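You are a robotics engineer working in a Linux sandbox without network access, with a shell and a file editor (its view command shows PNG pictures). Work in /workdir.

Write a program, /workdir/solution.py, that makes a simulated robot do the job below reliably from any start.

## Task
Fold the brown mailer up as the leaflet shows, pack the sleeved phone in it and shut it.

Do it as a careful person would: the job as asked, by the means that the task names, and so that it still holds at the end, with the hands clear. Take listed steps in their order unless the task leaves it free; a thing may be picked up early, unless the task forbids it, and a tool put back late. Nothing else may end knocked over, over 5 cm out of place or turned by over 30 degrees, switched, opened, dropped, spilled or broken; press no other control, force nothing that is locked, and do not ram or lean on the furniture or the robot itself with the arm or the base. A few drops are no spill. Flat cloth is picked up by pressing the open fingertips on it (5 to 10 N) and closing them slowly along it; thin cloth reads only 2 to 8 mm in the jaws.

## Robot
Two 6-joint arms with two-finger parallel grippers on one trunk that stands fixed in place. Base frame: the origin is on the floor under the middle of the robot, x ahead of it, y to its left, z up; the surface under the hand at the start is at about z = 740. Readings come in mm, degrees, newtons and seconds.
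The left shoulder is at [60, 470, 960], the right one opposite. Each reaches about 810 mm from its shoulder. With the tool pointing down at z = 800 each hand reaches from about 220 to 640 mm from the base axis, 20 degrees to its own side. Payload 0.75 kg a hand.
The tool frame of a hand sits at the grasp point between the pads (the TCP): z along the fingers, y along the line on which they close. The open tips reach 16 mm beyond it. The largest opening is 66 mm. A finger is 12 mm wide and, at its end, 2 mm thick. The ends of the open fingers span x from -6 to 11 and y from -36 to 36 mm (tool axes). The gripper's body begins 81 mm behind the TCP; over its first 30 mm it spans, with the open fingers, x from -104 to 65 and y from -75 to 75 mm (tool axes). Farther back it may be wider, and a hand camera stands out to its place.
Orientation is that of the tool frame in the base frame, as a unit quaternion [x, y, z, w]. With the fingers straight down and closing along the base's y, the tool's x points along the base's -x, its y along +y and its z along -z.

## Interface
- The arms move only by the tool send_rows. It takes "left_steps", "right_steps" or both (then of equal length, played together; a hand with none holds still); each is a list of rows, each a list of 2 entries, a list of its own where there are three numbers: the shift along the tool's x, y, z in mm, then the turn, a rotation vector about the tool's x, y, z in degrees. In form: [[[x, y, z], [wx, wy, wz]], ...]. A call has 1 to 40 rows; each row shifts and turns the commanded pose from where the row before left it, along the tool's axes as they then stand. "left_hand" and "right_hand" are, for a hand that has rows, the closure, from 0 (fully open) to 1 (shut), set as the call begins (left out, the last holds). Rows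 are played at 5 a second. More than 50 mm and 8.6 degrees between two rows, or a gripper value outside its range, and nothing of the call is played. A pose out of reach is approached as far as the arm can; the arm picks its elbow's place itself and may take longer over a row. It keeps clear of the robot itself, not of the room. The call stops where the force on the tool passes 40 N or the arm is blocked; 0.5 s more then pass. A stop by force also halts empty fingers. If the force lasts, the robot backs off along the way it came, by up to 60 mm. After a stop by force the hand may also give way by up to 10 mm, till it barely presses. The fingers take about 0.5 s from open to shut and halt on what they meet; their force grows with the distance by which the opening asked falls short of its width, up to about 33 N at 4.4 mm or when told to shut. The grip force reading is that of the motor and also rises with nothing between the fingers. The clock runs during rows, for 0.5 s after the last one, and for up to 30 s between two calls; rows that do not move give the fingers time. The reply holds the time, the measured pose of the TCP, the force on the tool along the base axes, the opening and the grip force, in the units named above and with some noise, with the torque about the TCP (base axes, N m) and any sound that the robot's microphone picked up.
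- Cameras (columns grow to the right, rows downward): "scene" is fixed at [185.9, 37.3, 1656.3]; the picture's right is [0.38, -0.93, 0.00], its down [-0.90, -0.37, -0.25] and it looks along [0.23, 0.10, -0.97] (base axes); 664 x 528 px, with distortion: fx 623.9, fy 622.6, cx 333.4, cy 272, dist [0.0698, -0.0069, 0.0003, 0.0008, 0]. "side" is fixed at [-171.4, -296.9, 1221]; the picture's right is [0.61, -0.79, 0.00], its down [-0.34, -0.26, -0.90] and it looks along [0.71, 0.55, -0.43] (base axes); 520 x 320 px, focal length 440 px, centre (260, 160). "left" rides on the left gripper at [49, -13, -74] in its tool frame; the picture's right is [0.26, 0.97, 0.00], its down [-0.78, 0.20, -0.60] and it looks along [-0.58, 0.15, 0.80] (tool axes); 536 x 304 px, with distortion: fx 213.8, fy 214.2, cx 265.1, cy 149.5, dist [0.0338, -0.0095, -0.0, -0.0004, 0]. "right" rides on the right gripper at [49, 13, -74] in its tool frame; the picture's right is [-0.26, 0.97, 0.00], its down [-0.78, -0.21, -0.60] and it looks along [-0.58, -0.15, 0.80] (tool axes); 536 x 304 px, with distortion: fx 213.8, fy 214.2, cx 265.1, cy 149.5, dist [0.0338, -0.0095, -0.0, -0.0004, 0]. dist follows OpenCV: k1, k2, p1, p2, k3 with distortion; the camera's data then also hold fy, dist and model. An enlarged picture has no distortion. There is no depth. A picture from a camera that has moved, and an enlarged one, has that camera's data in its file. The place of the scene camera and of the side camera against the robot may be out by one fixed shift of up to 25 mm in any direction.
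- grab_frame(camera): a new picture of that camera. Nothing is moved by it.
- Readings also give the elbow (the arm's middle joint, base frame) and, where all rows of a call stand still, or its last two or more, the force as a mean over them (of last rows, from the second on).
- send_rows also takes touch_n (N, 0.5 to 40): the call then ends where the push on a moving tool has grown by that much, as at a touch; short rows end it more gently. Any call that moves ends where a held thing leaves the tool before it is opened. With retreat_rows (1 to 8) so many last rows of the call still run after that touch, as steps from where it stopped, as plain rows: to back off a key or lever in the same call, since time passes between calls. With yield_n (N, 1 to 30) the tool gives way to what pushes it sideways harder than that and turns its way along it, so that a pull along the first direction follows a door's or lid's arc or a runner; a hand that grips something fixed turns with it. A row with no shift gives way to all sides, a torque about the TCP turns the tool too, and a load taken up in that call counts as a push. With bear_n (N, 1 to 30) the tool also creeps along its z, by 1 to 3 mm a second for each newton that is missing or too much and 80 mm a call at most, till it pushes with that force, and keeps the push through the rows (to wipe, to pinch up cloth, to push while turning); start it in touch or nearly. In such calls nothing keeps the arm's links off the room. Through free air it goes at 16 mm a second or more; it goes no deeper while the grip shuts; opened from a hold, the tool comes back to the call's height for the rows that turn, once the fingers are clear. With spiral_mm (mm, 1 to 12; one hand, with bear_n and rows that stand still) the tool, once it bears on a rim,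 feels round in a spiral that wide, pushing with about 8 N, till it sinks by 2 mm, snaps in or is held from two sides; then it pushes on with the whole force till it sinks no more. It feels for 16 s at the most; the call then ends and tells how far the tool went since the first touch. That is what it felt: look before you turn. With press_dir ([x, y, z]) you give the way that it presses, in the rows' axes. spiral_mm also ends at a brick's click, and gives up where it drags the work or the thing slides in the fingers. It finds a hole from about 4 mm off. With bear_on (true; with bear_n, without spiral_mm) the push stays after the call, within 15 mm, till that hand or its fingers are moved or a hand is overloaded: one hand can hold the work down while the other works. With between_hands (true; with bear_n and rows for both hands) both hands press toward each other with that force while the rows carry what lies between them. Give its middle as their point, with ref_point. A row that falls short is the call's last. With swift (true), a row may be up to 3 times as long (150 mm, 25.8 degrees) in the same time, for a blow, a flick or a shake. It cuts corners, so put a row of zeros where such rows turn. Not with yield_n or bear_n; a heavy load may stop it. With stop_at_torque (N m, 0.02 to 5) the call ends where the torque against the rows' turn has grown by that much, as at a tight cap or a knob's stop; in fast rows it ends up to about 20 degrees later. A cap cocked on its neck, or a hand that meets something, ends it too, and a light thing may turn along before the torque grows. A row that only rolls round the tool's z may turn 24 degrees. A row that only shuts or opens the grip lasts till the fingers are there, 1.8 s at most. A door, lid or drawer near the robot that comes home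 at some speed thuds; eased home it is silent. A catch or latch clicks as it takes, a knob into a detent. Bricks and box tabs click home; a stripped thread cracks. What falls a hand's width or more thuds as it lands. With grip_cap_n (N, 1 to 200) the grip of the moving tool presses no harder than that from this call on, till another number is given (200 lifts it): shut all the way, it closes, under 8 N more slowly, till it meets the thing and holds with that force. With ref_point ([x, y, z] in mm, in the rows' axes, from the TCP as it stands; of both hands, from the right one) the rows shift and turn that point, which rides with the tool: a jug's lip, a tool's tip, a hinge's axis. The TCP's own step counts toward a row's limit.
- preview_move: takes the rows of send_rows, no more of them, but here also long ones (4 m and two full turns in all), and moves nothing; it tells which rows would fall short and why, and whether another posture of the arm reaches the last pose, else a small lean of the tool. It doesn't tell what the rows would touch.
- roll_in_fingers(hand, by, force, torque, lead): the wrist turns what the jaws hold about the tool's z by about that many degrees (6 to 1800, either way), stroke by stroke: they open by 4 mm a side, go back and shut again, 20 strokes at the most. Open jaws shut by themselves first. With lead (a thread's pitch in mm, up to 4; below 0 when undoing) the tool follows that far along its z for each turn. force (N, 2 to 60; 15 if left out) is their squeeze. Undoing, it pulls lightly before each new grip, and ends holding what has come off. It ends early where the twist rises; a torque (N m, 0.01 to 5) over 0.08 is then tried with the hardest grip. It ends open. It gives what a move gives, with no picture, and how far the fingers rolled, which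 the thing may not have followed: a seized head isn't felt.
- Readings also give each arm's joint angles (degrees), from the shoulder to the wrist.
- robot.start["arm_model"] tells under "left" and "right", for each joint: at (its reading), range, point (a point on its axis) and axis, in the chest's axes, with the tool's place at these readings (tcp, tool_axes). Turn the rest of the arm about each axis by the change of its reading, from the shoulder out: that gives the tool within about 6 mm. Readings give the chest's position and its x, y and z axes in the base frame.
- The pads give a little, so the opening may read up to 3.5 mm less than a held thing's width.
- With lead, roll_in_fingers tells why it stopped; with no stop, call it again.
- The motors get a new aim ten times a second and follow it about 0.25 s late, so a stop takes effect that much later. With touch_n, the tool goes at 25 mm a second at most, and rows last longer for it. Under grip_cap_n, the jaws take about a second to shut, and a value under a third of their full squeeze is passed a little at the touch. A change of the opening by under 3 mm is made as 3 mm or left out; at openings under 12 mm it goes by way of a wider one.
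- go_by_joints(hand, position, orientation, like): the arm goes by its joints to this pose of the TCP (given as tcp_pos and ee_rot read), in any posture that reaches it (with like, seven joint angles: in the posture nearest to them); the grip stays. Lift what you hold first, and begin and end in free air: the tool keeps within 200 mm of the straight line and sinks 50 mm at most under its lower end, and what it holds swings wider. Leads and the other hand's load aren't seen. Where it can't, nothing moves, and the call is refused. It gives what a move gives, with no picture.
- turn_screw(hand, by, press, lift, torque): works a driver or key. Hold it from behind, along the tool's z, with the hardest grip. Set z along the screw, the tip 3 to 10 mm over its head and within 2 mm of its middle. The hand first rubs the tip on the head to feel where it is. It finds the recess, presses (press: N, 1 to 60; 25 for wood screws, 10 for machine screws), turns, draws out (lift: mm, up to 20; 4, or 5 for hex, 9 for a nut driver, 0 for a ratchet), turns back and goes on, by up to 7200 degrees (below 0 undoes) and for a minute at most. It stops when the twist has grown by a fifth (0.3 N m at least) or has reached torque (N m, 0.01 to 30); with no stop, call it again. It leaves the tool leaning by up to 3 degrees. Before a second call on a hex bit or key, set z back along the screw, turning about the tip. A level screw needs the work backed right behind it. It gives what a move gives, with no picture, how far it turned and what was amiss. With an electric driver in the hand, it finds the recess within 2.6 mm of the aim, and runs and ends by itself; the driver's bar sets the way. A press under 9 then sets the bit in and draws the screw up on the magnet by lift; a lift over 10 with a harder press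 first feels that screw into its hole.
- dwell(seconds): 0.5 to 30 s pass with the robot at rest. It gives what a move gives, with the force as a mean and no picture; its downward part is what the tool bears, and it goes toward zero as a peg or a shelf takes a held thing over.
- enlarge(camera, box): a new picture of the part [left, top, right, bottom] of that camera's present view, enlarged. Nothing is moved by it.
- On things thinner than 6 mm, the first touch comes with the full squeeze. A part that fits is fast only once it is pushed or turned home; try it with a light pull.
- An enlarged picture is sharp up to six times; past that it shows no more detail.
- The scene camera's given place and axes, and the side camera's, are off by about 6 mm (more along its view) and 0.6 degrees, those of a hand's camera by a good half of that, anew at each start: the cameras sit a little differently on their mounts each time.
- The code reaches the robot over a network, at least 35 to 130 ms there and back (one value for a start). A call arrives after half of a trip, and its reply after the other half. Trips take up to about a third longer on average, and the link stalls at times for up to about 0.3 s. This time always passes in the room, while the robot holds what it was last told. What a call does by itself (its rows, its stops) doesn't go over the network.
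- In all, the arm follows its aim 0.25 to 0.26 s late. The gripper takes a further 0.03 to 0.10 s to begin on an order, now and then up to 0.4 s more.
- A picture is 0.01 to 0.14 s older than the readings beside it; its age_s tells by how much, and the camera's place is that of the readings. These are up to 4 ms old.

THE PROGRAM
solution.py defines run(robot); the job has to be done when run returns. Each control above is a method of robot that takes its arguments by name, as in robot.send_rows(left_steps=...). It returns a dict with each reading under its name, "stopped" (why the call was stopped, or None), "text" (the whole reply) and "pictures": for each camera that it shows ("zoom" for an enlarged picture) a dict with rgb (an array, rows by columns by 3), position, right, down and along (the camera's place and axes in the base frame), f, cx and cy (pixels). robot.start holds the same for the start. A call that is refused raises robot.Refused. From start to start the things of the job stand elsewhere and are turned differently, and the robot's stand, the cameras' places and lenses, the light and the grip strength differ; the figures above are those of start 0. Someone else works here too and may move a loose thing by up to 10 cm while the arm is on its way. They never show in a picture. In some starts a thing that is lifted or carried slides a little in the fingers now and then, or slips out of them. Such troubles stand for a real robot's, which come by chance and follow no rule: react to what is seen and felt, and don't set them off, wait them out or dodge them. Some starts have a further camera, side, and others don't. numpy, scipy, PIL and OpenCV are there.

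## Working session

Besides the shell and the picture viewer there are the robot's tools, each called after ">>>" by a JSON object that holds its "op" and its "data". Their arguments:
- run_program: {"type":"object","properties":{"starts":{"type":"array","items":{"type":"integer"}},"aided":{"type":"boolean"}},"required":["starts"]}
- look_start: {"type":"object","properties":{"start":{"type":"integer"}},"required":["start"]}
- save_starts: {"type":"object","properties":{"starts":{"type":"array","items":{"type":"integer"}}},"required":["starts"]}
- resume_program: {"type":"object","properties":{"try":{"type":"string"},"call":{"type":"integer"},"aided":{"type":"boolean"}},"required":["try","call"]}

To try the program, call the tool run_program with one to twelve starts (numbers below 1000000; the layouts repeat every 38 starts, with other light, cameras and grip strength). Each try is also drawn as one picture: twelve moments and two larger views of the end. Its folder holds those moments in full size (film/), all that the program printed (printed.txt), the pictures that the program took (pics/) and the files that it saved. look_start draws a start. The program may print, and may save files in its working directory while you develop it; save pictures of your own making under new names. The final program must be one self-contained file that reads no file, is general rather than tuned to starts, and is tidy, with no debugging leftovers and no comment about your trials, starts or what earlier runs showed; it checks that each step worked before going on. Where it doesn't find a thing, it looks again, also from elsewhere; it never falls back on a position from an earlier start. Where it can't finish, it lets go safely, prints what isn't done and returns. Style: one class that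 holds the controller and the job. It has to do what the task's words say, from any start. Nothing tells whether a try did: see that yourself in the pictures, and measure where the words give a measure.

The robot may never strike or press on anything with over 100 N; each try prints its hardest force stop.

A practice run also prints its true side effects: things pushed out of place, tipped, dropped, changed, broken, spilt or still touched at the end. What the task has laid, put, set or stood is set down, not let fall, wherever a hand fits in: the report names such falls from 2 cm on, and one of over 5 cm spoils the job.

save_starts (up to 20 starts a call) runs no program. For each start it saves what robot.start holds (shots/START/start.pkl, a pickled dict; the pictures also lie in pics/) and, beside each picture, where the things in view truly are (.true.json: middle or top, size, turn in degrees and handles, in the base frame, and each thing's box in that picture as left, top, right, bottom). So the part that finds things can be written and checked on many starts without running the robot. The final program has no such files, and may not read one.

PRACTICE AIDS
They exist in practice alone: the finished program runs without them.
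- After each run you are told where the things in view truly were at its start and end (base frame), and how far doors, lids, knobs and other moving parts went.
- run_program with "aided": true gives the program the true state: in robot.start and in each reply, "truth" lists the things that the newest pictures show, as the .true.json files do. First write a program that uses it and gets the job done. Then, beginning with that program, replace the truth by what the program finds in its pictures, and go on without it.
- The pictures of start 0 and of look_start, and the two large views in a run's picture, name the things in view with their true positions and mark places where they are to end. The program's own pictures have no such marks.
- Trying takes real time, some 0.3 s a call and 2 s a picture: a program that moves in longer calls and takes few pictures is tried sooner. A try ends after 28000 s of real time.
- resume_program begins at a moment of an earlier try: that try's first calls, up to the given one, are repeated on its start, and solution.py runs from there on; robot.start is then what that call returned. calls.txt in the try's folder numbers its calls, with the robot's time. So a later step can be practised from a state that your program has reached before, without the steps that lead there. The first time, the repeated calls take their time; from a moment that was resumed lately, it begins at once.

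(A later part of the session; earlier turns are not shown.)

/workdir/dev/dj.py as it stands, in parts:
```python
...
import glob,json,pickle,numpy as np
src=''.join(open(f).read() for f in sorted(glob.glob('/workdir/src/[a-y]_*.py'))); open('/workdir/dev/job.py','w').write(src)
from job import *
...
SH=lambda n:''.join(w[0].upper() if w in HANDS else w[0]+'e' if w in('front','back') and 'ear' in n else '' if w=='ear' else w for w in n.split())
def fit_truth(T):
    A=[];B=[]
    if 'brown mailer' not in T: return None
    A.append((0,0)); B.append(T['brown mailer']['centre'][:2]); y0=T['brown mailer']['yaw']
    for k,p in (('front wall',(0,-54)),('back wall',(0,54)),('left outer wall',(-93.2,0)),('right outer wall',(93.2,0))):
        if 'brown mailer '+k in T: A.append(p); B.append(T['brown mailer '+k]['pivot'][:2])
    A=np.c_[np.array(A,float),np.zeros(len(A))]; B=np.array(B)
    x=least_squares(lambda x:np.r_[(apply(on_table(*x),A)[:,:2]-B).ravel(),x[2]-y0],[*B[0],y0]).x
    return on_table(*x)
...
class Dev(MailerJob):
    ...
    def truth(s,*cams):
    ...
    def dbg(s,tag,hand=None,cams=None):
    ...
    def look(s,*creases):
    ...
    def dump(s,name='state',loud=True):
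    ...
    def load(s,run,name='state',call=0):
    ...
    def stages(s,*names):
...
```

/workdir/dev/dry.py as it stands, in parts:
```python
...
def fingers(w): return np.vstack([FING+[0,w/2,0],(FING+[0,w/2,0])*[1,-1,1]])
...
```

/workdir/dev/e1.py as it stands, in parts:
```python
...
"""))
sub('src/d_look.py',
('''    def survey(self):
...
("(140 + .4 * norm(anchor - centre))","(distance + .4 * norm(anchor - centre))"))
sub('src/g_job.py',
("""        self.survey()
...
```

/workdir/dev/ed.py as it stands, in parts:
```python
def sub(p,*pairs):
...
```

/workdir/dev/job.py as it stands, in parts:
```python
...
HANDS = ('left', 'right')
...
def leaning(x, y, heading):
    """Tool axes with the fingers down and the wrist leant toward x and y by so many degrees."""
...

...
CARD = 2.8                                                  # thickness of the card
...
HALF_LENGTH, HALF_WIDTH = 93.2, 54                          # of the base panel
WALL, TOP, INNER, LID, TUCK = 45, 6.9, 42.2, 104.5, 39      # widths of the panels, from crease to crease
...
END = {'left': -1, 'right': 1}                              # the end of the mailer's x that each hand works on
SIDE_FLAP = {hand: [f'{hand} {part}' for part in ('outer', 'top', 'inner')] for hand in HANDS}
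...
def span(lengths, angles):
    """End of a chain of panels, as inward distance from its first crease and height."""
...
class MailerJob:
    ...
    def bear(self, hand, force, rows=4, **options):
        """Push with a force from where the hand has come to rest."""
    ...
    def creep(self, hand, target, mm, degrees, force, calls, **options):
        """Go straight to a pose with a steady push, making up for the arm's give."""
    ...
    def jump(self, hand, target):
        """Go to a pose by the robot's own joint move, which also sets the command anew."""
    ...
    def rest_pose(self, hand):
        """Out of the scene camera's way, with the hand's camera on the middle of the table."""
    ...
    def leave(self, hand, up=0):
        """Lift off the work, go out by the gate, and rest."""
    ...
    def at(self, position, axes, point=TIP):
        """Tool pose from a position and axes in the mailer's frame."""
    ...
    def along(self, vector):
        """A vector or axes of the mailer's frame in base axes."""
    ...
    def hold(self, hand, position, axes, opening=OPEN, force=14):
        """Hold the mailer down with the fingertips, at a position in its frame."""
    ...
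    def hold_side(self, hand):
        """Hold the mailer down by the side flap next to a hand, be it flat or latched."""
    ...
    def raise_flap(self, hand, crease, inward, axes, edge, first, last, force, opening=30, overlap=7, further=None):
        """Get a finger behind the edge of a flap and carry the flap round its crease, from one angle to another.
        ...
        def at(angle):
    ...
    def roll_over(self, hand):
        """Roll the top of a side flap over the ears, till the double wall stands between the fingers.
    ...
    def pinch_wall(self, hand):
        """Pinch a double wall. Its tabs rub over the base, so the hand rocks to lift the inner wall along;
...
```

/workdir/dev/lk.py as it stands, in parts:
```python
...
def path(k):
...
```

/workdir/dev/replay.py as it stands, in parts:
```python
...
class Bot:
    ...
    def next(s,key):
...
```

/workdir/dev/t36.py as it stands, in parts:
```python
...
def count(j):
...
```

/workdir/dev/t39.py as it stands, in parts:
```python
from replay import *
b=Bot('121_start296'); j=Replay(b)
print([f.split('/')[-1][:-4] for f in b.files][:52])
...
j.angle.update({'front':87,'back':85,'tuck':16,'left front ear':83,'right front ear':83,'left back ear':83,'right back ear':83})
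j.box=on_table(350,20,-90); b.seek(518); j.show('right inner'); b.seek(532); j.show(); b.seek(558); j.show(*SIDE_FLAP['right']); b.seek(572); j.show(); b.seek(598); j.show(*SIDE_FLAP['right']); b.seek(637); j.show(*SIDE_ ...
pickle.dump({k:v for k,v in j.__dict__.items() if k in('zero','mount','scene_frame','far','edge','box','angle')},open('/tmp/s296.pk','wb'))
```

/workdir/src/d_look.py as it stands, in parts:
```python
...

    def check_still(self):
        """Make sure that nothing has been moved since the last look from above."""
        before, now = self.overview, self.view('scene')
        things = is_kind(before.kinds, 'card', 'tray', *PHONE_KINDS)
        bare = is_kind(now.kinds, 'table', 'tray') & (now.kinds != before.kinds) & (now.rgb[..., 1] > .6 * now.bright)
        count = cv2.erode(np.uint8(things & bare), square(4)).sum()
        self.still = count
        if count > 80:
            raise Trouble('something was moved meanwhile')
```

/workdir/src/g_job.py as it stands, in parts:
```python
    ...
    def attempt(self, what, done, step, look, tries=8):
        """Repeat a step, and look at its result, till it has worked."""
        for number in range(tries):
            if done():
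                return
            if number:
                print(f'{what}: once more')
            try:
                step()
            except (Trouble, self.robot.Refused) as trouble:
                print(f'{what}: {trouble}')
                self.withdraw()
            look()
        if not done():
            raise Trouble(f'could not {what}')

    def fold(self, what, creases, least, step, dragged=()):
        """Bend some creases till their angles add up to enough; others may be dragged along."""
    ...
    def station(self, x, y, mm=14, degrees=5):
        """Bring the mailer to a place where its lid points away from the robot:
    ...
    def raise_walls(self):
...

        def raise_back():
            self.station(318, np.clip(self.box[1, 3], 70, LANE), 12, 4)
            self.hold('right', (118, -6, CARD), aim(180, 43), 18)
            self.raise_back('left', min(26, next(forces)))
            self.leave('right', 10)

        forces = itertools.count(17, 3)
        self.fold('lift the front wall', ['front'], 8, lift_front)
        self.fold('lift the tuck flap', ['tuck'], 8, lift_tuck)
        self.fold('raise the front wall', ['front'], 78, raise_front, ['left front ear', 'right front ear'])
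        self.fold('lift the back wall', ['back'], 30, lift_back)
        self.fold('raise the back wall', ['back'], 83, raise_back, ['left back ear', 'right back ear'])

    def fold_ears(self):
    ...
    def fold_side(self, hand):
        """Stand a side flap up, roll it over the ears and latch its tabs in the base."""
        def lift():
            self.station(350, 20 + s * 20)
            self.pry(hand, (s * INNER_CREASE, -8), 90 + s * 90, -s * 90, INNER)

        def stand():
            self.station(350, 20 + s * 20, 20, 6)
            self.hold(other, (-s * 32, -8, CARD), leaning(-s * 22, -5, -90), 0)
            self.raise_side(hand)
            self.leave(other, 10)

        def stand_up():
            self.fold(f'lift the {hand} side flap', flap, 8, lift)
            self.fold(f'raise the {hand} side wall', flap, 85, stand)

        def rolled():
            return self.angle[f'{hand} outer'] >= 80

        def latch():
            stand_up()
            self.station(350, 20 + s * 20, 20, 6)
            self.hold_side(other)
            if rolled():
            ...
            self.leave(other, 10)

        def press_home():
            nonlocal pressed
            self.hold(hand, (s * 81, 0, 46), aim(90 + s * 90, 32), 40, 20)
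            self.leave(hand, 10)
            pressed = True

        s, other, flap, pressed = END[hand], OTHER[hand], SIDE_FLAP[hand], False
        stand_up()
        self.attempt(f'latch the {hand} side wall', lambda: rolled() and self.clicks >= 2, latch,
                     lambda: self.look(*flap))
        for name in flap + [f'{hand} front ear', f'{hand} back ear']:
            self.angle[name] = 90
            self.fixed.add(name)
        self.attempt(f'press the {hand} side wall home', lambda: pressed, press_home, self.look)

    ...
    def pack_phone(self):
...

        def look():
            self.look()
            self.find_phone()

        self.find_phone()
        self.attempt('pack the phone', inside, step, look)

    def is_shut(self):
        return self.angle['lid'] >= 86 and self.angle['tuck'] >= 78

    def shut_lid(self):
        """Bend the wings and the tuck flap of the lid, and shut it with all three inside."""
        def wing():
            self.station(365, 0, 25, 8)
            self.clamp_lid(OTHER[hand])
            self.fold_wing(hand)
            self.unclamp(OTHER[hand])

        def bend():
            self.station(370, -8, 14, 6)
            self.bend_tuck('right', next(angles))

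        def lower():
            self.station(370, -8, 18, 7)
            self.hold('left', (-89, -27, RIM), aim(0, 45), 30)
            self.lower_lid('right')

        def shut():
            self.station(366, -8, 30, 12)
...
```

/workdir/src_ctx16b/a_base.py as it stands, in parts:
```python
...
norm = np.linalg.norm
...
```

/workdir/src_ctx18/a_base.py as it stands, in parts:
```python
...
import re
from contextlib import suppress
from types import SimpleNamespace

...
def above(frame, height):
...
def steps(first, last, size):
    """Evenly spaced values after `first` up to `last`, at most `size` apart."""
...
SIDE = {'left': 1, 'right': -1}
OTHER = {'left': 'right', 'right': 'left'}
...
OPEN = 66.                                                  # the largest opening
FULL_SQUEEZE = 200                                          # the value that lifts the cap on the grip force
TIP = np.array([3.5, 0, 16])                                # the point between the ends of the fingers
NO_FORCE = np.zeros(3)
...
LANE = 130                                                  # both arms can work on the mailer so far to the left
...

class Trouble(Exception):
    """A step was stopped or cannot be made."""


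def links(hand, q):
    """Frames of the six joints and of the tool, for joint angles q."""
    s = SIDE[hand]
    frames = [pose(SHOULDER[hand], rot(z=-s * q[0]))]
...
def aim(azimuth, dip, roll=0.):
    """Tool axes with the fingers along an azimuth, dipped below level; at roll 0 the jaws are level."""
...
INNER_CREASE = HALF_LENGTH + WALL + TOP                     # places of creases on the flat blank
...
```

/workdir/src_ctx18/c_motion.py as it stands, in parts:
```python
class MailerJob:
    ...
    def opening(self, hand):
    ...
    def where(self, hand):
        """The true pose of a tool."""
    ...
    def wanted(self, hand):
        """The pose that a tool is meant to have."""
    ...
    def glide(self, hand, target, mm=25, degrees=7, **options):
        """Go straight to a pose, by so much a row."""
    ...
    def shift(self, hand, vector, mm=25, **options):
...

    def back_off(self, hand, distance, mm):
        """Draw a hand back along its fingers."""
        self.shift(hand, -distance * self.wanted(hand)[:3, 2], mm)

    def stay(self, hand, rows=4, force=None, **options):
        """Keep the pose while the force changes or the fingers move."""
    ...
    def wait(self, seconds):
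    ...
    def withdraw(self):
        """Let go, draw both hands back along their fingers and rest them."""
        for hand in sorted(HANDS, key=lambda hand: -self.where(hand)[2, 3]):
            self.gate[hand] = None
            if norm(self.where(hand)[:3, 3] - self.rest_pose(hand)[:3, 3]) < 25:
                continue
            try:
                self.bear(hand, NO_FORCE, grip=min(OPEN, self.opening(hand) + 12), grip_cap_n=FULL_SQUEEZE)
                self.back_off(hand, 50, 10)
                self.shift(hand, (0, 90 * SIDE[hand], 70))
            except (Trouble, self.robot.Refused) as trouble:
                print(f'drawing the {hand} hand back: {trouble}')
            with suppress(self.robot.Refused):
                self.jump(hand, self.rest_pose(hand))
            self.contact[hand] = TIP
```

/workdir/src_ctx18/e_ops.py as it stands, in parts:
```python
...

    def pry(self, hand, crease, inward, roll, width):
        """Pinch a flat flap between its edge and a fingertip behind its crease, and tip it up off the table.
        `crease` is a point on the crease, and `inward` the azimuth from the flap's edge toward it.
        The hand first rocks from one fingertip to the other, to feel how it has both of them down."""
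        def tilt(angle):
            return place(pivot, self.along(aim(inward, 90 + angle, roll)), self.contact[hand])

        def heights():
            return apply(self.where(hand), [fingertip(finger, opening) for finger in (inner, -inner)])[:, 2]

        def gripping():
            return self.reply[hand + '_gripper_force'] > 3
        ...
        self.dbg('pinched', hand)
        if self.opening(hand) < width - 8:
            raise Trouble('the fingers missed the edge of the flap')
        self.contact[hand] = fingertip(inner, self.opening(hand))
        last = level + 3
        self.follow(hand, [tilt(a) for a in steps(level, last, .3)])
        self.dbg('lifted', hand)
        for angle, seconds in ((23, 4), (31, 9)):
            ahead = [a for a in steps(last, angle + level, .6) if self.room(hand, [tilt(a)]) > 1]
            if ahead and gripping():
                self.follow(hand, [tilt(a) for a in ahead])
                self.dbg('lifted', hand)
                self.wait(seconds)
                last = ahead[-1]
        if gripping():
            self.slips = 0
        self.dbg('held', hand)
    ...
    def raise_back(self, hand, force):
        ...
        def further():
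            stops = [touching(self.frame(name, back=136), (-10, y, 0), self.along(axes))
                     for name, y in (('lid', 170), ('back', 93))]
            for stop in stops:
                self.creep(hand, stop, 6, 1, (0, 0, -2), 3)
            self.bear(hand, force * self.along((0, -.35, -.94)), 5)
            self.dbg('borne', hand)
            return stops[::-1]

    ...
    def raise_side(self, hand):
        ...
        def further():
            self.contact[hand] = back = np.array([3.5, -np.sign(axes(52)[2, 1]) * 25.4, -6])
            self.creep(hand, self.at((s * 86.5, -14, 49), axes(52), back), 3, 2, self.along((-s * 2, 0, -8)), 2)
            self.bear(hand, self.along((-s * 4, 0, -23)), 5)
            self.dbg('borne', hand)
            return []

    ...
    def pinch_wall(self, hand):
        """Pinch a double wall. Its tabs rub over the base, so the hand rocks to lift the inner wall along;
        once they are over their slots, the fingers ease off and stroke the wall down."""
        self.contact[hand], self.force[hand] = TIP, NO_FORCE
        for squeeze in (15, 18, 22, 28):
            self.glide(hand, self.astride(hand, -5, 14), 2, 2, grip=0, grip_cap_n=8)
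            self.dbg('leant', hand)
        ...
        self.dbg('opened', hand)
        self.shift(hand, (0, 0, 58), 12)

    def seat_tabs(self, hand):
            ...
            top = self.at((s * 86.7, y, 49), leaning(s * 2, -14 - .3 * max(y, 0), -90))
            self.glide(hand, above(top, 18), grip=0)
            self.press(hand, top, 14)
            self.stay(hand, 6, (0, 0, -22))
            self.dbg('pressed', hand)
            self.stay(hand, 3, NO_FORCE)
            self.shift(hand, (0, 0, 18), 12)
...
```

```bash
cd /workdir; grep -h " borne\| there" runs/10[456]*/trace.txt | grep -v "pt \[ *-\?[0-9]\.\|pt \[ *-1[0-9]\." | cut -c1-150 | head -24
cat > solution.py <<'EOF'
import sys; sys.path.insert(0,'/workdir/dev')
from dj import *
class D(Dev):
    eps=.4
    def raise_side(self, hand):
        def edge(total):
            return span((WALL, TOP, INNER), [np.interp(total, totals, crease) for crease in shapes.T])
        def axes(lean):
            return leaning(s * lean, 0, -90 + s * 10)
        def further():
            self.quiet=False
            self.contact[hand] = back = np.array([3.5, -np.sign(axes(52)[2, 1]) * 25.4, -6])
            self.creep(hand, self.at((s * 86.5, -14, 49), axes(52), back), 3, 2, self.along((-s * 2, 0, -8)), 2)
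            for f in ((4,23),(9,23),(10,28),(11,32)):
                self.bear(hand, self.along((-s * f[0], 0, -f[1])), 5)
                self.dbg(f'borne {f}', hand)
            return []
        s = END[hand]
        _, top, inner = loose = [self.angle[name] for name in SIDE_FLAP[hand]]
        shapes = np.array([loose, (90, top + 8, inner + 6), (90, max(60, top + 9), max(45, inner + 7))])
        totals = shapes.sum(1)
        self.raise_flap(hand, (s * HALF_LENGTH, -14), 90 + s * 90, axes(42), edge, totals[0], totals[2], 3.5,
                        overlap=16, further=further)
def run(robot):
    j=D(robot); j.load('121_start296','l15')
    for h in HANDS: j.jump(h,j.rest_pose(h))
    j.angle['right top']=0; j.angle['right inner']=24; j.angle['right outer']=0
    j.quiet=2
    j.hold('left', (-32, -8, CARD), leaning(-22, -5, -90), 0)
    j.raise_side('right')
    j.leave('left',10)
    j.look(*SIDE_FLAP['right'])
    j.dump('b')
    j.tags=('leant','pinched','rocked','back','pulled','opened','pressed'); j.quiet=2
    j.hold_side('left'); j.roll_over('right'); j.pinch_wall('right')
EOF
```

```text
252 there pt [-20.7 -25.5  25.3] err [ 4.4 -2.9  0.1] w 29.9 g 0.0 F [ -1.5 -12.7  11.4] oF [-0.9  4.9 20.8] {}
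564 there pt [ 62.2 -13.2  43. ] err [ 1.  -0.  -4.7] w 29.6 g 0.0 F [ 0.  -0.6 -0.7] oF [-2.  -0.5 19.3] {}
567 borne pt [ 81.1 -12.7  57.3] err [ 1.1  0.3 -1.5] w 26.9 g 0.0 F [ 0.3  3.7 24.2] oF [-2.5 -0.2 16.6] {}
708 there pt [-62.6 -13.7  43.6] err [-1.  -0.5 -1.8] w 29.2 g 0.1 F [ 2.   1.2 -1.3] oF [ 4.1 -1.  19.2] {}
711 borne pt [-81.3 -14.4  57.2] err [-1.4  0.6 -1.4] w 26.9 g 0.1 F [ 7.9  7.6 19.9] oF [ 1.9 -0.1 17.9] {}
246 there pt [-24.9 -25.2  24.1] err [-1.8 -4.8 -3.3] w 30.2 g 1.4 F [ -7.8 -18.   12.2] oF [-1.6  3.3 20. ] {}
597 there pt [ 62.4 -13.2  44.1] err [ 2.5  0.4 -2.7] w 29.8 g 0.1 F [ 5.1 -4.3  4.1] oF [-1.1  0.3 17.3] {}
600 borne pt [ 80.4 -12.7  59.4] err [ 2.5  0.  -4.1] w 27.6 g 0.0 F [-0.8  5.  20.7] oF [-0.6  0.2 17.7] {}
741 there pt [-63.  -13.7  43.5] err [-2.  -1.5 -4.2] w 29.8 g 0.0 F [-3.4 -2.3  4. ] oF [ 2.5 -0.4 18.8] {}
744 borne pt [-81.5 -14.1  56.1] err [-1.3  0.7 -1.8] w 26.7 g 0.3 F [ 1.6  5.2 23.4] oF [ 0.7 -0.3 15.4] {}
218 there pt [-25.6 -23.1  25.2] err [-1.3  0.3  1. ] w 29.7 g 0.1 F [ -3.8 -11.5  12.4] oF [-1.3  1.9 19.3] {}
530 there pt [ 63.5 -12.8  43.1] err [ 3.1  1.6 -3.9] w 29.7 g 0.0 F [ 3.1 -1.8  3. ] oF [-4.  -0.9 18.5] {}
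533 borne pt [ 80.9 -15.   56.7] err [ 1.   0.  -1.7] w 27.4 g 0.0 F [-4.7  4.8 20.7] oF [-1.  -0.  16.9] {}
671 there pt [-63.  -13.5  43.3] err [-2.9  0.9 -4. ] w 29.7 g 0.1 F [-0.7  0.7 -2.9] oF [ 1.8 -1.1 17.8] {}
674 borne pt [-79.3 -14.7  57.3] err [-0.5  0.2 -1.4] w 27.2 g 0.0 F [ 1.7  4.3 23.7] oF [ 0.4 -0.5 15.9] {}
311 there pt [-24.9 -25.3  24.3] err [-0.1 -3.4 -1. ] w 29.6 g 0.3 F [ -5.2 -14.2  11.4] oF [-1.4  4.5 18.4] {}
624 there pt [ 61.3 -13.7  44.5] err [-0.1 -2.3 -2.9] w 29.6 g 0.0 F [-0.6 -0.3 -0.3] oF [-1.5  0.6 17. ] {}
627 borne pt [ 81.  -14.3  57. ] err [ 0.9  0.2 -1.2] w 27.0 g 0.0 F [-8.5  7.2 19.7] oF [-0.1  0.1 15.9] {}
768 there pt [-62.4 -12.6  44.7] err [-1.4  0.6 -1.9] w 29.6 g 0.2 F [ 4.2  5.3 -1.7] oF [ 3.7 -1.5 18.4] {}
771 borne pt [-79.5 -17.5  56. ] err [-1.6  0.5 -1.9] w 27.4 g 0.0 F [ 3.5  6.5 20.7] oF [ 1.6 -0.6 17.4] {}
244 there pt [-25.1 -22.8  25.5] err [-0.6  0.6  1.5] w 29.3 g 0.0 F [-4.1 -8.9 11.2] oF [-0.2  1.  17.4] {}
555 there pt [ 62.9 -13.6  43.2] err [ 0.9 -0.5 -2.6] w 29.5 g 0.1 F [-6.4  3.8 -2.4] oF [-4.1 -1.3 20.2] {}
558 borne pt [ 81.6 -13.9  56.2] err [ 1.4  0.4 -1.9] w 26.5 g 0.0 F [-5.5  5.1 20.4] oF [-1.5 -0.2 16.3] {}
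721 there pt [-62.9 -12.6  44. ] err [-2.4  0.  -3.3] w 29.7 g 0.0 F [ 4.6  3.9 -1.6] oF [ 2.9  0.8 18. ] {}
```

>>> {"op": "resume_program", "data": {"try": "121_start296", "call": 560, "aided": true}}

```text
start 296: the program ran to its end; ended at 1243 s after 86 calls; force stops 0; side effects: rb tray was pushed out of place; return box left side is still touched; picture: runs/129_start296/film.png
truly, at the start (base frame, mm): brown mailer middle [432.0, 128.0, 741.0], turned -49.0 degrees; sleeved phone middle [473.0, -127.0, 756.0], turned -89.0 degrees; brown mailer inside top [435.0, 131.0, 743.0], turned -49.0 degrees; brown mailer left outer wall middle [357.0, 216.0, 741.0], turned to 0.0 degrees (shut 90.0, open 0.0); brown mailer left wall top middle [340.0, 236.0, 741.0], turned to 0.0 degrees (shut 90.0, open 0.0); blue parts tray middle [473.0, -127.0, 745.0], turned -89.0 degrees; brown mailer left inner wall middle [323.0, 255.0, 741.0], turned to 0.0 degrees (shut 90.0, open 0.0); brown mailer left back ear middle [416.0, 263.0, 741.0], turned to 0.0 degrees (shut 90.0, open 0.0); brown mailer left front ear middle [301.0, 165.0, 741.0], turned to -0.0 degrees (shut 90.0, open 0.0); brown mailer right front ear middle [449.0, -6.0, 741.0], turned to -0.0 degrees (shut 90.0, open 0.0); brown mailer back wall middle [490.0, 178.0, 741.0], turned to -0.0 degrees (shut 90.0, open 0.0); brown mailer front wall middle [374.0, 79.0, 741.0], turned to 0.0 degrees (shut 90.0, open 0.0); brown mailer left lid wing middle [485.0, 302.0, 741.0], turned to 0.0 degrees (shut 90.0, open 0.0); brown mailer lid middle [547.0, 227.0, 741.0], turned to -0.0 degrees (shut 90.0, open 0.0); brown mailer right outer wall middle [508.0, 40.0, 741.0], turned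 to 0.0 degrees (shut 90.0, open 0.0); brown mailer right wall top middle [524.0, 21.0, 741.0], turned to 0.0 degrees (shut 90.0, open 0.0)
truly, at the end (base frame, mm): brown mailer middle [359.0, 37.0, 742.0], turned -91.0 degrees; sleeved phone middle [406.0, -290.0, 756.0], turned -89.0 degrees; brown mailer inside top [363.0, 37.0, 743.0], turned -91.0 degrees; brown mailer left outer wall middle [361.0, 153.0, 741.0], turned to 0.0 degrees (shut 90.0, open 0.0); brown mailer left wall top middle [361.0, 179.0, 741.0], turned to 0.5 degrees (shut 90.0, open 0.0); brown mailer right wall top middle [357.0, -53.0, 788.0], turned to 74.8 degrees (shut 90.0, open 0.0); brown mailer left back ear middle [393.0, 128.0, 764.0], turned to 84.4 degrees (shut 90.0, open 0.0); brown mailer left front ear middle [328.0, 130.0, 764.0], turned to 83.3 degrees (shut 90.0, open 0.0); brown mailer left inner wall middle [362.0, 204.0, 742.0], turned to -0.0 degrees (shut 90.0, open 0.0); brown mailer right inner wall middle [357.0, -50.0, 766.0], turned to 103.9 degrees (shut 90.0, open 0.0); brown mailer right outer wall middle [357.0, -57.0, 764.0], turned to 89.6 degrees (shut 90.0, open 0.0); brown mailer right front ear middle [325.0, -53.0, 764.0], turned to 89.4 degrees (shut 90.0, open 0.0); brown mailer right back ear middle [389.0, -54.0, 764.0], turned to 89.4 degrees (shut 90.0, open 0.0); brown mailer right lid wing middle [418.0, -62.0, 841.0], turned to -1.3 degrees (shut 90.0, open 0.0); brown mailer left lid wing middle [421.0, 133.0, 841.0], turned to 0.1 degrees (shut 90.0, open 0.0); brown mailer front wall middle [303.0, 38.0, 764.0], turned to 86.9 degrees (shut 90.0, open 0.0)
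truly, parts that move: brown mailer left outer wall turns from 90 (shut) to 0 (open) degrees: 0 at the start, -0.1 to 0.8 on the way, 0 at the end; brown mailer left wall top turns from 90 (shut) to 0 (open) degrees: 0 at the start, 0 to 0.5 on the way, 0.5 at the end; brown mailer left inner wall turns from 90 (shut) to 0 (open) degrees: 0 at the start, 0 to 0 on the way, -0 at the end; brown mailer left back ear turns from 90 (shut) to 0 (open) degrees: 0 at the start, 0 to 84.5 on the way, 84.4 at the end; brown mailer left front ear turns from 90 (shut) to 0 (open) degrees: -0 at the start, -0 to 83.4 on the way, 83.3 at the end; brown mailer right front ear turns from 90 (shut) to 0 (open) degrees: -0 at the start, -0 to 90.2 on the way, 89.4 at the end; brown mailer back wall turns from 90 (shut) to 0 (open) degrees: -0 at the start, -0 to 82.9 on the way, 82.8 at the end; brown mailer front wall turns from 90 (shut) to 0 (open) degrees: 0 at the start, 0 to 89 on the way, 86.9 at the end
 'Router': 83.5, 'Rbe': 87.8} [357.0, 39.0, 741.0] -91.0 0
borne (9, 23) pt [ 80.4 -14.2  58.8] err [ 0.1  0.1 -0.5] w 27.0 g 0.1 F [-2.   6.1 22.6] oF [-2.1 -0.6 18.7] {'Rinner': 48.1, 'Rtop': 66.2, 'back': 77.7} [357.0, 39.0, 741.0] -91.0 0
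borne (10, 28) pt [ 80.  -14.   58.6] err [-0.4  0.3 -0.3] w 26.8 g 0.1 F [-0.5  5.4 24.5] oF [-0.9 -1.1 17.7] {'Rinner': 46.6, 'Rtop': 67.9} [357.0, 39.0, 741.0] -91.0 0
borne (11, 32) pt [ 79.6 -14.   58.3] err [-0.3  0.1 -0.3] w 26.6 g 0.0 F [-4.4  8.6 27.3] oF [-1.5 -0.2 17.8] {'Rinner': 45.4, 'Rtop': 69.9, 'back': 78.7} [357.0, 39.0, 741.0] -91.0 0
held pt [ 80.6 -15.3  56.9] err [ 0.8 -1.1 -1.8] w 26.2 g 0.1 F [-1.9  5.9 28.1] oF [-2.1 -0.4 17.6] {'Rinner': 30.0, 'Rtop': 82.2, 'Router': 82.6, 'back': 82.6} [356.0, 38.0, 741.0] -91.0 0
off pt [143.8 -12.6  97.9] err [ 0.6  1.5 -3. ] w 29.5 g 0.0 F [-4.3  3.6 -3.8] oF [-1.9 -1.8 18.7] {'Rinner': 45.9, 'Rtop': 46.9, 'Rfe': 84.8, 'Router': 51.5, 'Rbe': 83.7} [356.0, 38.0, 741.0] -91.0 0
LOOK1 0.97 [354.  38.] -91.1 e[-0.2 -3. ] 0.1 back 83 Router 51/51 Rtop 46/47 Rinner 46/46
DUMP b 614
leant pt [89.6 -8.  15. ] err [ 0.1 -0.   1. ] w 15.8 g 5.2 F [ 8.  -2.9  2.1] oF [-4.1 -1.6 21.1] {'Rinner': 96.7, 'Router': 88.9, 'Rfe': 89.4, 'Louter': 0.8, 'Rtop': 74.3, 'Ltop': 0.5, 'Rbe': 89.3, 'front': 87.1, 'Rwing': -1.3} [358.0, 37.0, 743.0] -91.0 1
pinched pt [92.2 -7.7 13.7] err [ 2.7  0.3 -0.3] w 9.0 g 18.3 F [ 6.2 -2.4  3.3] oF [-3.6 -2.7 22.1] {'Rinner': 110.2, 'Router': 90.5, 'Rfe': 90.0, 'Louter': 0.2, 'Rtop': 69.9, 'Rbe': 90.0} [359.0, 37.0, 742.0] -91.0 0
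rocked pt [91.8 -7.5 13.4] err [ 2.5  0.5 -2.6] w 9.0 g 18.1 F [-7.7  4.1 -2.7] oF [-3.9 -2.5 22.2] {'Rinner': 114.4, 'Rfe': 89.6, 'Rtop': 65.4, 'Rbe': 89.6} [359.0, 37.0, 741.0] -91.0 0
back pt [92.  -7.6 15.2] err [2.1 0.4 0.2] w 8.5 g 17.2 F [ 9.7 -4.5  1.9] oF [-3.5 -3.4 22. ] {'Rinner': 106.8, 'Rfe': 90.0, 'Louter': 0.8, 'Rtop': 73.5, 'Rbe': 90.0} [359.0, 37.0, 743.0] -91.0 1
pulled pt [92.2 -7.8 12.4] err [ 2.3  0.2 -2.6] w 8.7 g 17.4 F [ 0.7  0.9 15.6] oF [-2.8 -2.1 21.4] {'Rinner': 105.3, 'Louter': -0.1, 'Rtop': 75.1} [359.0, 37.0, 741.0] -91.0 0
pulled pt [92.3 -7.8 12.4] err [ 2.4  0.2 -2.6] w 8.7 g 17.1 F [ 1.9  1.4 16.3] oF [-3.9 -3.4 21. ] {'Rinner': 104.8, 'Rtop': 75.6} [359.0, 37.0, 741.0] -91.0 0
opened pt [ 95.5 -10.5   4. ] err [ 3.2 -2.7 -8.4] w 25.5 g 0.0 F [ 2.6 -2.3  2.3] oF [-4.5 -3.7 22.3] {'Rfe': 89.4, 'Router': 89.6, 'Rinner': 103.9, 'Rtop': 74.8, 'Rbe': 89.4} [359.0, 37.0, 741.0] -91.0 0
```

```bash
cd /workdir; head -4 runs/129_start296/printed.txt | cut -c1-300; for f in runs/09[247]*/out.txt runs/10[4568]*/out.txt; do echo -n "$(basename $(dirname $f)): "; grep LOOK $f | grep -o " back [0-9/]*" | tr -d '\n' | sed 's/ back//g'; echo; done; cd dev; python3 rp.py 121_start296 | head -17
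```

```text
bend pt [ 77.7 -14.2  61.2] err [-0.   0.4  0.7] w 28.5 g 0.1 F [-1.3  2.3 11.6] oF [-3.3  0.2 16.9] {'Rinner': 83.1, 'Rtop': 25.1, 'Rfe': 89.4, 'Router': 89.4, 'Lfe': 83.4, 'front': 87.8, 'Lbe': 84.5, 'back': 77.2, 'Rbe': 89.3} [357.0, 39.0, 741.0] -91.0 0
bend pt [ 77.9 -14.   62. ] err [-1.8  2.4  4.9] w 28.2 g 0.1 F [-2.9  2.2 13.5] oF [-2.8 -0.4 18.3] {'Rinner': 78.0, 'Router': 90.4, 'Rbe': 91.0} [357.0, 39.0, 741.0] -91.0 0
borne (4, 23) pt [ 80.3 -14.1  59.2] err [ 2.8  0.2 -3.5] w 27.1 g 0.0 F [-1.7  3.9 21.5] oF [-1.3 -0.3 16.8] {'Rinner': 54.8, 'Rtop': 62.3, 'Rfe': 88.8, 'Router': 83.5, 'Rbe': 87.8} [357.0, 39.0, 741.0] -91.0 0
borne (9, 23) pt [ 80.4 -14.2  58.8] err [ 0.1  0.1 -0.5] w 27.0 g 0.1 F [-2.   6.1 22.6] oF [-2.1 -0.6 18.7] {'Rinner': 48.1, 'Rtop': 66.2, 'back': 77.7} [357.0, 39.0, 741.0] -91.0 0
092_start51:  45/45 89 83 86 90
092_start52:  45/45 90 84 86
092_start53:  45/45 89 83 86
092_start54:  47/46 89 83 86
094_start55:  46/45 89 83 86
094_start56:  45/46 88 84 86
094_start57:  45/45 91 85
094_start58:  46/46 87 82 86 89
094_start59:  46/46 88 82 86
094_start60:  46/46 87/86 82 86
097_start67:  46/46 91/89 85 87
097_start68:  45/46 87/87 82 84
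097_start69:  45/45 87/86 82 86
097_start70:  45/46 88 83 86 90
097_start71:  45/45 87/86 81
097_start72:  45/45 89/87 83 86 89
097_start73:  45/45 89/87 83 86
097_start74:  46/45 86/86 81 85
097_start75:  45/45 89/88 83 86
104_start109: 
104_start76:  46/46 87 82 87
104_start77:  46/46 89/88 83 89
104_start78:  46/46 89/88 84 87 90
104_start79:  46/46 89/88 83 86
104_start95:  46/46 89/88 83 86 89
105_start147: 
105_start80:  45/45 88 83 87
105_start81:  46/45 88 82 85 88
105_start82:  45/45 87 81 85 88
105_start83:  46/46 88/88 83 86 90
105_start84:  45/46 89 84 87
106_start117: 
106_start119: 
106_start120: 
106_start122: 
106_start133: 
106_start185: 
108_start153:  45 88 83 87
108_start161:  46 88 82 85
108_start163:  46 88 83 86
108_start223:  46 88 82 87 90
lay the blank ready: once more
1 197 lift the front wall 0.99 [343.  11.] -0.6 front 13 back -0
2 222 lift the tuck flap 0.99 [344.   5.] -1.0 front 13 back -0 tuck 14
3 256 raise the front wall 0.90 [345.   1.] -0.7 front 92 back 0 Lfe -28 Rfe -28
4 290 lift the back wall 0.94 [346.   3.] -0.7 front 93 back 45 tuck 17
5 304 move the mailer 0.94 [320.  71.] -89.9 front 90 back 42
6 347 raise the back wall 0.93 [315.  72.] -88.0 front 89 back 86 Lbe -7 Rbe -7
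7 361 move the mailer 0.90 [368.  15.] -89.7 front 90 back 86
8 392 fold the right back ear 0.90 [370.  14.] -89.5 front 89 back 80 Rbe 84
9 421 fold the right front ear 0.97 [371.  13.] -89.3 front 82 back 79 Rfe 85
10 452 fold the left back ear 0.97 [372.  14.] -89.4 front 82 back 78 Lbe 85
11 481 fold the left front ear 0.98 [374.  15.] -89.8 front 82 back 78 Lfe 83
12 495 move the mailer 0.98 [348.  39.] -90.7 front 89 back 78
13 520 lift the right side flap 0.98 [350.  55.] -91.0 front 89 back 78 Router -1 Rtop 15 Rinner -8
lift the right side flap: once more
14 534 move the mailer 0.97 [352.  39.] -90.3 front 90 back 77
15 560 lift the right side flap 0.96 [353.  42.] -90.7 front 90 back 77 Router -0 Rtop 47 Rinner -29Traceback (most recent call last):
  File "/workdir/dev/rp.py", line 28, in <module>
    for st in j.ALL: getattr(j,st)()
                     ~~~~~~~~~~~~~^^
  File "/workdir/dev/job.py", line 1818, in fold_sides
    self.fold_side(hand)
    ~~~~~~~~~~~~~~^^^^^^
  File "/workdir/dev/job.py", line 1808, in fold_side
    stand_up()
    ~~~~~~~~^^
  File "/workdir/dev/job.py", line 1782, in stand_up
    self.fold(f'raise the {hand} side wall', flap, 85, stand)
    ~~~~~~~~~^^^^^^^^^^^^^^^^^^^^^^^^^^^^^^^^^^^^^^^^^^^^^^^^
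  File "/workdir/dev/job.py", line 1656, in fold
    self.attempt(what, lambda: sum(self.angle[name] for name in creases) >= least, step,
    ~~~~~~~~~~~~^^^^^^^^^^^^^^^^^^^^^^^^^^^^^^^^^^^^^^^^^^^^^^^^^^^^^^^^^^^^^^^^^^^^^^^^
                 lambda: self.look(*creases, *dragged))
                 ^^^^^^^^^^^^^^^^^^^^^^^^^^^^^^^^^^^^^^
  File "/workdir/dev/rp.py", line 20, in attempt
    def attempt(s,what,*a): was=getattr(s,'what',''); s.what=what; MailerJob.attempt(s,what,*a); s.what=was
                                                                   ~~~~~~~~~~~~~~~~~^^^^^^^^^^^
  File "/workdir/dev/job.py", line 1650, in attempt
    look()
    ~~~~^^
  File "/workdir/dev/job.py", line 1657, in <lambda>
    lambda: self.look(*creases, *dragged))
            ~~~~~~~~~^^^^^^^^^^^^^^^^^^^^
  File "/workdir/dev/rp.py", line 24, in look
    print(s.n,call,s.what,f'{s.share:.2f}',s.box[:2,3].round(),round(yaw_of(s.box),1),' '.join(f'{SH(k)} {v:.0f}' for k,v in s.angle.items() if k in c or k in('front','back') or abs(v-old[k])>3),flush=True)
    ~~~~~^^^^^^^^^^^^^^^^^^^^^^^^^^^^^^^^^^^^^^^^^^^^^^^^^^^^^^^^^^^^^^^^^^^^^^^^^^^^^^^^^^^^^^^^^^^^^^^^^^^^^^^^^^^^^^^^^^^^^^^^^^^^^^^^^^^^^^^^^^^^^^^^^^^^^^^^^^^^^^^^^^^^^^^^^^^^^^^^^^^^^^^^^^^^^^^^^^^^^
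BrokenPipeError: [Errno 32] Broken pipe
Exception ignored on flushing sys.stdout:
BrokenPipeError: [Errno 32] Broken pipe
```

```bash
cd /workdir/dev; cat > e2.py <<'EOF'
from ed import *
sub('src/c_motion.py',
('''        """Let go, draw both hands back along their fingers and rest them."""
        for hand in sorted(HANDS, key=lambda hand: -self.where(hand)[2, 3]):
            self.gate[hand] = None
            if norm(self.where(hand)[:3, 3] - self.rest_pose(hand)[:3, 3]) < 25:
                continue
            try:
                self.bear(hand, NO_FORCE, grip=min(OPEN, self.opening(hand) + 12), grip_cap_n=FULL_SQUEEZE)
                self.back_off(hand, 50, 10)
                self.shift(hand, (0, 90 * SIDE[hand], 70))
            except (Trouble, self.robot.Refused) as trouble:
                print(f'drawing the {hand} hand back: {trouble}')
            with suppress(self.robot.Refused):
                self.jump(hand, self.rest_pose(hand))
            self.contact[hand] = TIP
''','''        """Let go, draw both hands back along their fingers and rest them. A move that fails is passed over."""
        moves = (lambda: self.bear(hand, NO_FORCE, grip=min(OPEN, self.opening(hand) + 12), grip_cap_n=FULL_SQUEEZE),
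                 lambda: self.back_off(hand, 15, 8),
                 lambda: self.back_off(hand, 40, 8, grip=OPEN),
                 lambda: self.shift(hand, (0, 90 * SIDE[hand], 70)),
                 lambda: self.jump(hand, self.rest_pose(hand)))
        for hand in sorted(HANDS, key=lambda hand: -self.where(hand)[2, 3]):
            self.gate[hand], self.contact[hand] = None, TIP
            if norm(self.where(hand)[:3, 3] - self.rest_pose(hand)[:3, 3]) < 25:
                continue
            for move in moves:
                try:
                    move()
                except (Trouble, self.robot.Refused) as trouble:
                    print(f'drawing the {hand} hand back: {trouble}')
'''),
('''    def back_off(self, hand, distance, mm):
        """Draw a hand back along its fingers."""
        self.shift(hand, -distance * self.wanted(hand)[:3, 2], mm)
''','''    def back_off(self, hand, distance, mm, **options):
        """Draw a hand back along its fingers."""
        self.shift(hand, -distance * self.wanted(hand)[:3, 2], mm, **options)
'''))
sub('src/a_base.py',("from contextlib import suppress\n",""),
('''class Trouble(Exception):
    """A step was stopped or cannot be made."""
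''','''class Trouble(Exception):
    """A step was stopped or cannot be made."""


class GiveUp(Exception):
    """A step has failed too often."""
'''))
sub('src/d_look.py',
('''    def check_still(self):
''','''    def look_at_side(self, hand):
        """The top of a side wall is too narrow for its angle to be seen well, so that is told from the wall's."""
        outer, top, inner = SIDE_FLAP[hand]
        self.look(outer, top, inner)
        if self.angle[outer] < 80:
            change = np.interp(self.angle[outer], (10, 40), (0, 54)) - self.angle[top]
            self.angle[top] += change
            self.angle[inner] -= change
            self.look(outer, inner)

    def check_still(self):
'''))
sub('src/e_ops.py',
("def pry(self, hand, crease, inward, roll, width):","def pry(self, hand, crease, inward, roll, width, lifted=0):"),
('''        `crease` is a point on the crease, and `inward` the azimuth from the flap's edge toward it.
        The hand first rocks''','''        `crease` is a point on the crease, `inward` the azimuth from the flap's edge toward it, and `lifted` the angle
        that the flap has already. The hand first rocks'''),
("The hand first rocks from one fingertip to the other, to feel how it has both of them down.","The hand first rocks from one fingertip to the other, to get both down."),
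("steps(last, angle + level, .6)","steps(last, angle + level - lifted, .6)"),
("self.bear(hand, self.along((-s * 4, 0, -23)), 5)","self.bear(hand, self.along((-s * 7, 0, -27)), 5)"),
('''            self.bear(hand, force * self.along((0, -.35, -.94)), 5)
''','''            self.bear(hand, force * self.along((0, -.35, -.94)), 5)
            self.wait(12)
'''),
("        self.shift(hand, (0, 0, 58), 12)\n","        self.shift(hand, (0, 0, 58), 12, grip=OPEN)\n"),
('''            self.glide(hand, above(top, 18), grip=0)
''','''            self.glide(hand, above(top, 18), grip=0)
            self.stay(hand, 3)
            if self.opening(hand) > 2:
                raise Trouble('the double wall has sprung open')
'''))
sub('src/g_job.py',
("            raise Trouble(f'could not {what}')","            raise GiveUp(f'could not {what}')"),
('''            self.raise_back('left', min(26, next(forces)))
            self.leave('right', 10)

        forces = itertools.count(17, 3)
''','''            self.raise_back('left', min(26, 20 + 3 * rounds))
            self.leave('right', 10)
            rounds += 1

        rounds = 0
'''),
('''        def raise_back():
''','''        def raise_back():
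            nonlocal rounds
'''),
('''        self.fold('raise the back wall', ['back'], 83, raise_back, ['left back ear', 'right back ear'])
''','''        # A back wall that leans out tilts its ears up, and they would prop the tops of the side walls.
        self.attempt('raise the back wall', lambda: self.angle['back'] >= max(83, 89 - 2 * rounds), raise_back,
                     lambda: self.look('back', 'left back ear', 'right back ear'))
'''),
('''        def lift():
            self.station(350, 20 + s * 20)
            self.pry(hand, (s * INNER_CREASE, -8), 90 + s * 90, -s * 90, INNER)

        def stand():
            self.station(350, 20 + s * 20, 20, 6)
            self.hold(other, (-s * 32, -8, CARD), leaning(-s * 22, -5, -90), 0)
            self.raise_side(hand)
            self.leave(other, 10)

        def stand_up():
            self.fold(f'lift the {hand} side flap', flap, 8, lift)
            self.fold(f'raise the {hand} side wall', flap, 85, stand)

        def rolled():
            return self.angle[f'{hand} outer'] >= 80

        def latch():
            stand_up()
            self.station(350, 20 + s * 20, 20, 6)
''','''        def look():
            self.look_at_side(hand)

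        def total():
            return sum(self.angle[name] for name in flap)

        def rolled():
            return self.angle[f'{hand} outer'] >= 80

        def lift():
            self.station(350, 20 + s * 20)
            self.pry(hand, (s * INNER_CREASE, -8), 90 + s * 90, -s * 90, INNER, max(0, total()))

        def stand():
            nonlocal creased
            self.attempt(f'lift the {hand} side flap', lambda: total() >= 8, lift, look)
            self.station(350, 20 + s * 20, 20, 6)
            self.hold(other, (-s * 32, -8, CARD), leaning(-s * 22, -5, -90), 0)
            self.raise_side(hand)
            self.leave(other, 10)
            creased = True

        def latch():
            nonlocal creased
            self.attempt(f'raise the {hand} side wall', lambda: rolled() or creased and total() >= 85, stand, look)
            creased = False                                 # a wall that springs open has its top creased anew
            self.station(350, 20 + s * 20, 20, 6)
'''),
('''        s, other, flap, pressed = END[hand], OTHER[hand], SIDE_FLAP[hand], False
        stand_up()
        self.attempt(f'latch the {hand} side wall', lambda: rolled() and self.clicks >= 2, latch,
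                     lambda: self.look(*flap))
''','''        s, other, flap = END[hand], OTHER[hand], SIDE_FLAP[hand]
        creased = pressed = False
        self.attempt(f'latch the {hand} side wall', lambda: rolled() and self.clicks >= 2, latch, look)
'''))
EOF
python3 e2.py; sed -i 's/except (Trouble,s.robot.Refused) as t: print(.NOT DONE/except (Trouble,GiveUp,s.robot.Refused) as t: print('"'"'NOT DONE/' dj.py; grep -n "NOT DONE" dj.py; grep -n "opening\|def " dry.py | head -40; python3 build.py; python3 t4.py 2 "[33]" 2>&1 | tail -8
cat > ../solution.py <<'EOF'
import sys; sys.path.insert(0,'/workdir/dev')
from dj import *
def run(robot):
    j=Dev(robot); j.load('121_start296','l5')
    for h in HANDS: j.jump(h,j.rest_pose(h))
    j.quiet=2; j.tags=('borne','held')
    for f in (20,23):
        j.station(318, np.clip(j.box[1, 3], 70, LANE), 12, 4)
        j.hold('right', (118, -6, CARD), aim(180, 43), 18)
        j.raise_back('left', f)
        j.leave('right', 10)
        j.look('back', 'left back ear', 'right back ear')
    j.tags=()
    j.stages('fold_ears')
    T,a=j.truth('scene','left','right'); print({SH(k):v for k,v in a.items()})
EOF
```

```text
101:        except (Trouble,GiveUp,s.robot.Refused) as t: print('NOT DONE',t); s.dump('fail')
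4:def _loft(secs,step):
13:def _body(g):
17:def fingers(w): return np.vstack([FING+[0,w/2,0],(FING+[0,w/2,0])*[1,-1,1]])
18:def poly_dist(P,o):
23:def panels_dist(P,F,skip=(),far=30):
32:def cloud(h,M,w):
38:def report(h,M,w,box,ang,skip=()):
43:def apart(Ml,wl,Mr,wr):
45:def show(r): return f"fing {r['f'][0]:.0f} {SH(r['f'][1])} body {r['b'][0]:.0f} {SH(r['b'][1])} tab {r['tab']:.0f} slab {r['slab']:.0f} xmax {r['xmax']:.0f} q {None if r['q'] is None else np.round(r['q']).astype(int).tolist()}"
48:    def __init__(s,box,angle={}):
50:        class R: Refused=KeyError; start={h+'_opening':66 for h in HANDS}
52:    def read_pose(s,h): return tool_pose(h,s.goal.get(h,s._g[h]))
53:    def commands(s,h,path,forces=None):
61:    def send(s,c,**k):
64:        for h in HANDS: s.reply[h+'_opening']=s.w[h]+(10 if k.get('grip_cap_n',200)<200 else 0) if getattr(s,'what','')!='pack the phone' else 55; s.reply[h+'_opening']=s.reply[h+'_opening'] or 2; s.reply[h+'_gripper_force']=8; s.reply[h+'_ft_force']=np.array([0,0,30.])
65:    def jump(s,h,M): s.goal[h]=s.solve(h,M)
66:    def check_still(s): pass
67:    def dump(s,*a): pass
68:    def trace(s,*a): pass
69:    def look(s,*a): pass
70:    def wait(s,t): s.rows+=5*t
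71:    def dbg(s,tag,*a,**k): s.mark(tag)
72:    def mark(s,tag=''):
1904 lines; long: 0
pack the phone                   body 3 r:lid | tab 98 r: | slab 82 r: | leaf 97 r: | lee 21 r:j2 | hands 99 r: t 29
bend the left wing               body 16 r:tuck | tab 108 l: | slab 103 l: | leaf 94 l: | lee 5 l:j6 | hands 62 l: t 46
bend the right wing              body 16 l:tuck | tab 108 r: | slab 125 l: | leaf 114 l: | lee 6 r:j6 | hands 62 r: t 46
bend the tuck flap               body 30 r: | tab 70 r: | slab 129 r: | leaf 142 r: | lee 24 r:j3 | hands 99 r: t 28
lower the lid                    body 14 r:tuck | tab 70 l: | slab 85 l: | leaf 111 r: | lee 19 l:j5 | hands 43 l: t 38
shut the lid                     body 8 l:lid | tab 71 l: | slab 47 r: | leaf 70 l: | lee 20 r:j5 | hands 14 r: t 21
slide the mailer aside           body 30 l: | tab 128 l: | slab 128 l: | leaf 98 l: | lee 22 l:j2 | hands 99 l: t 14
slide the tray back              body 30 r: | tab 83 r: | slab 98 r: | leaf 111 r: | lee 12 r:j5 | hands 99 r: t 15
```

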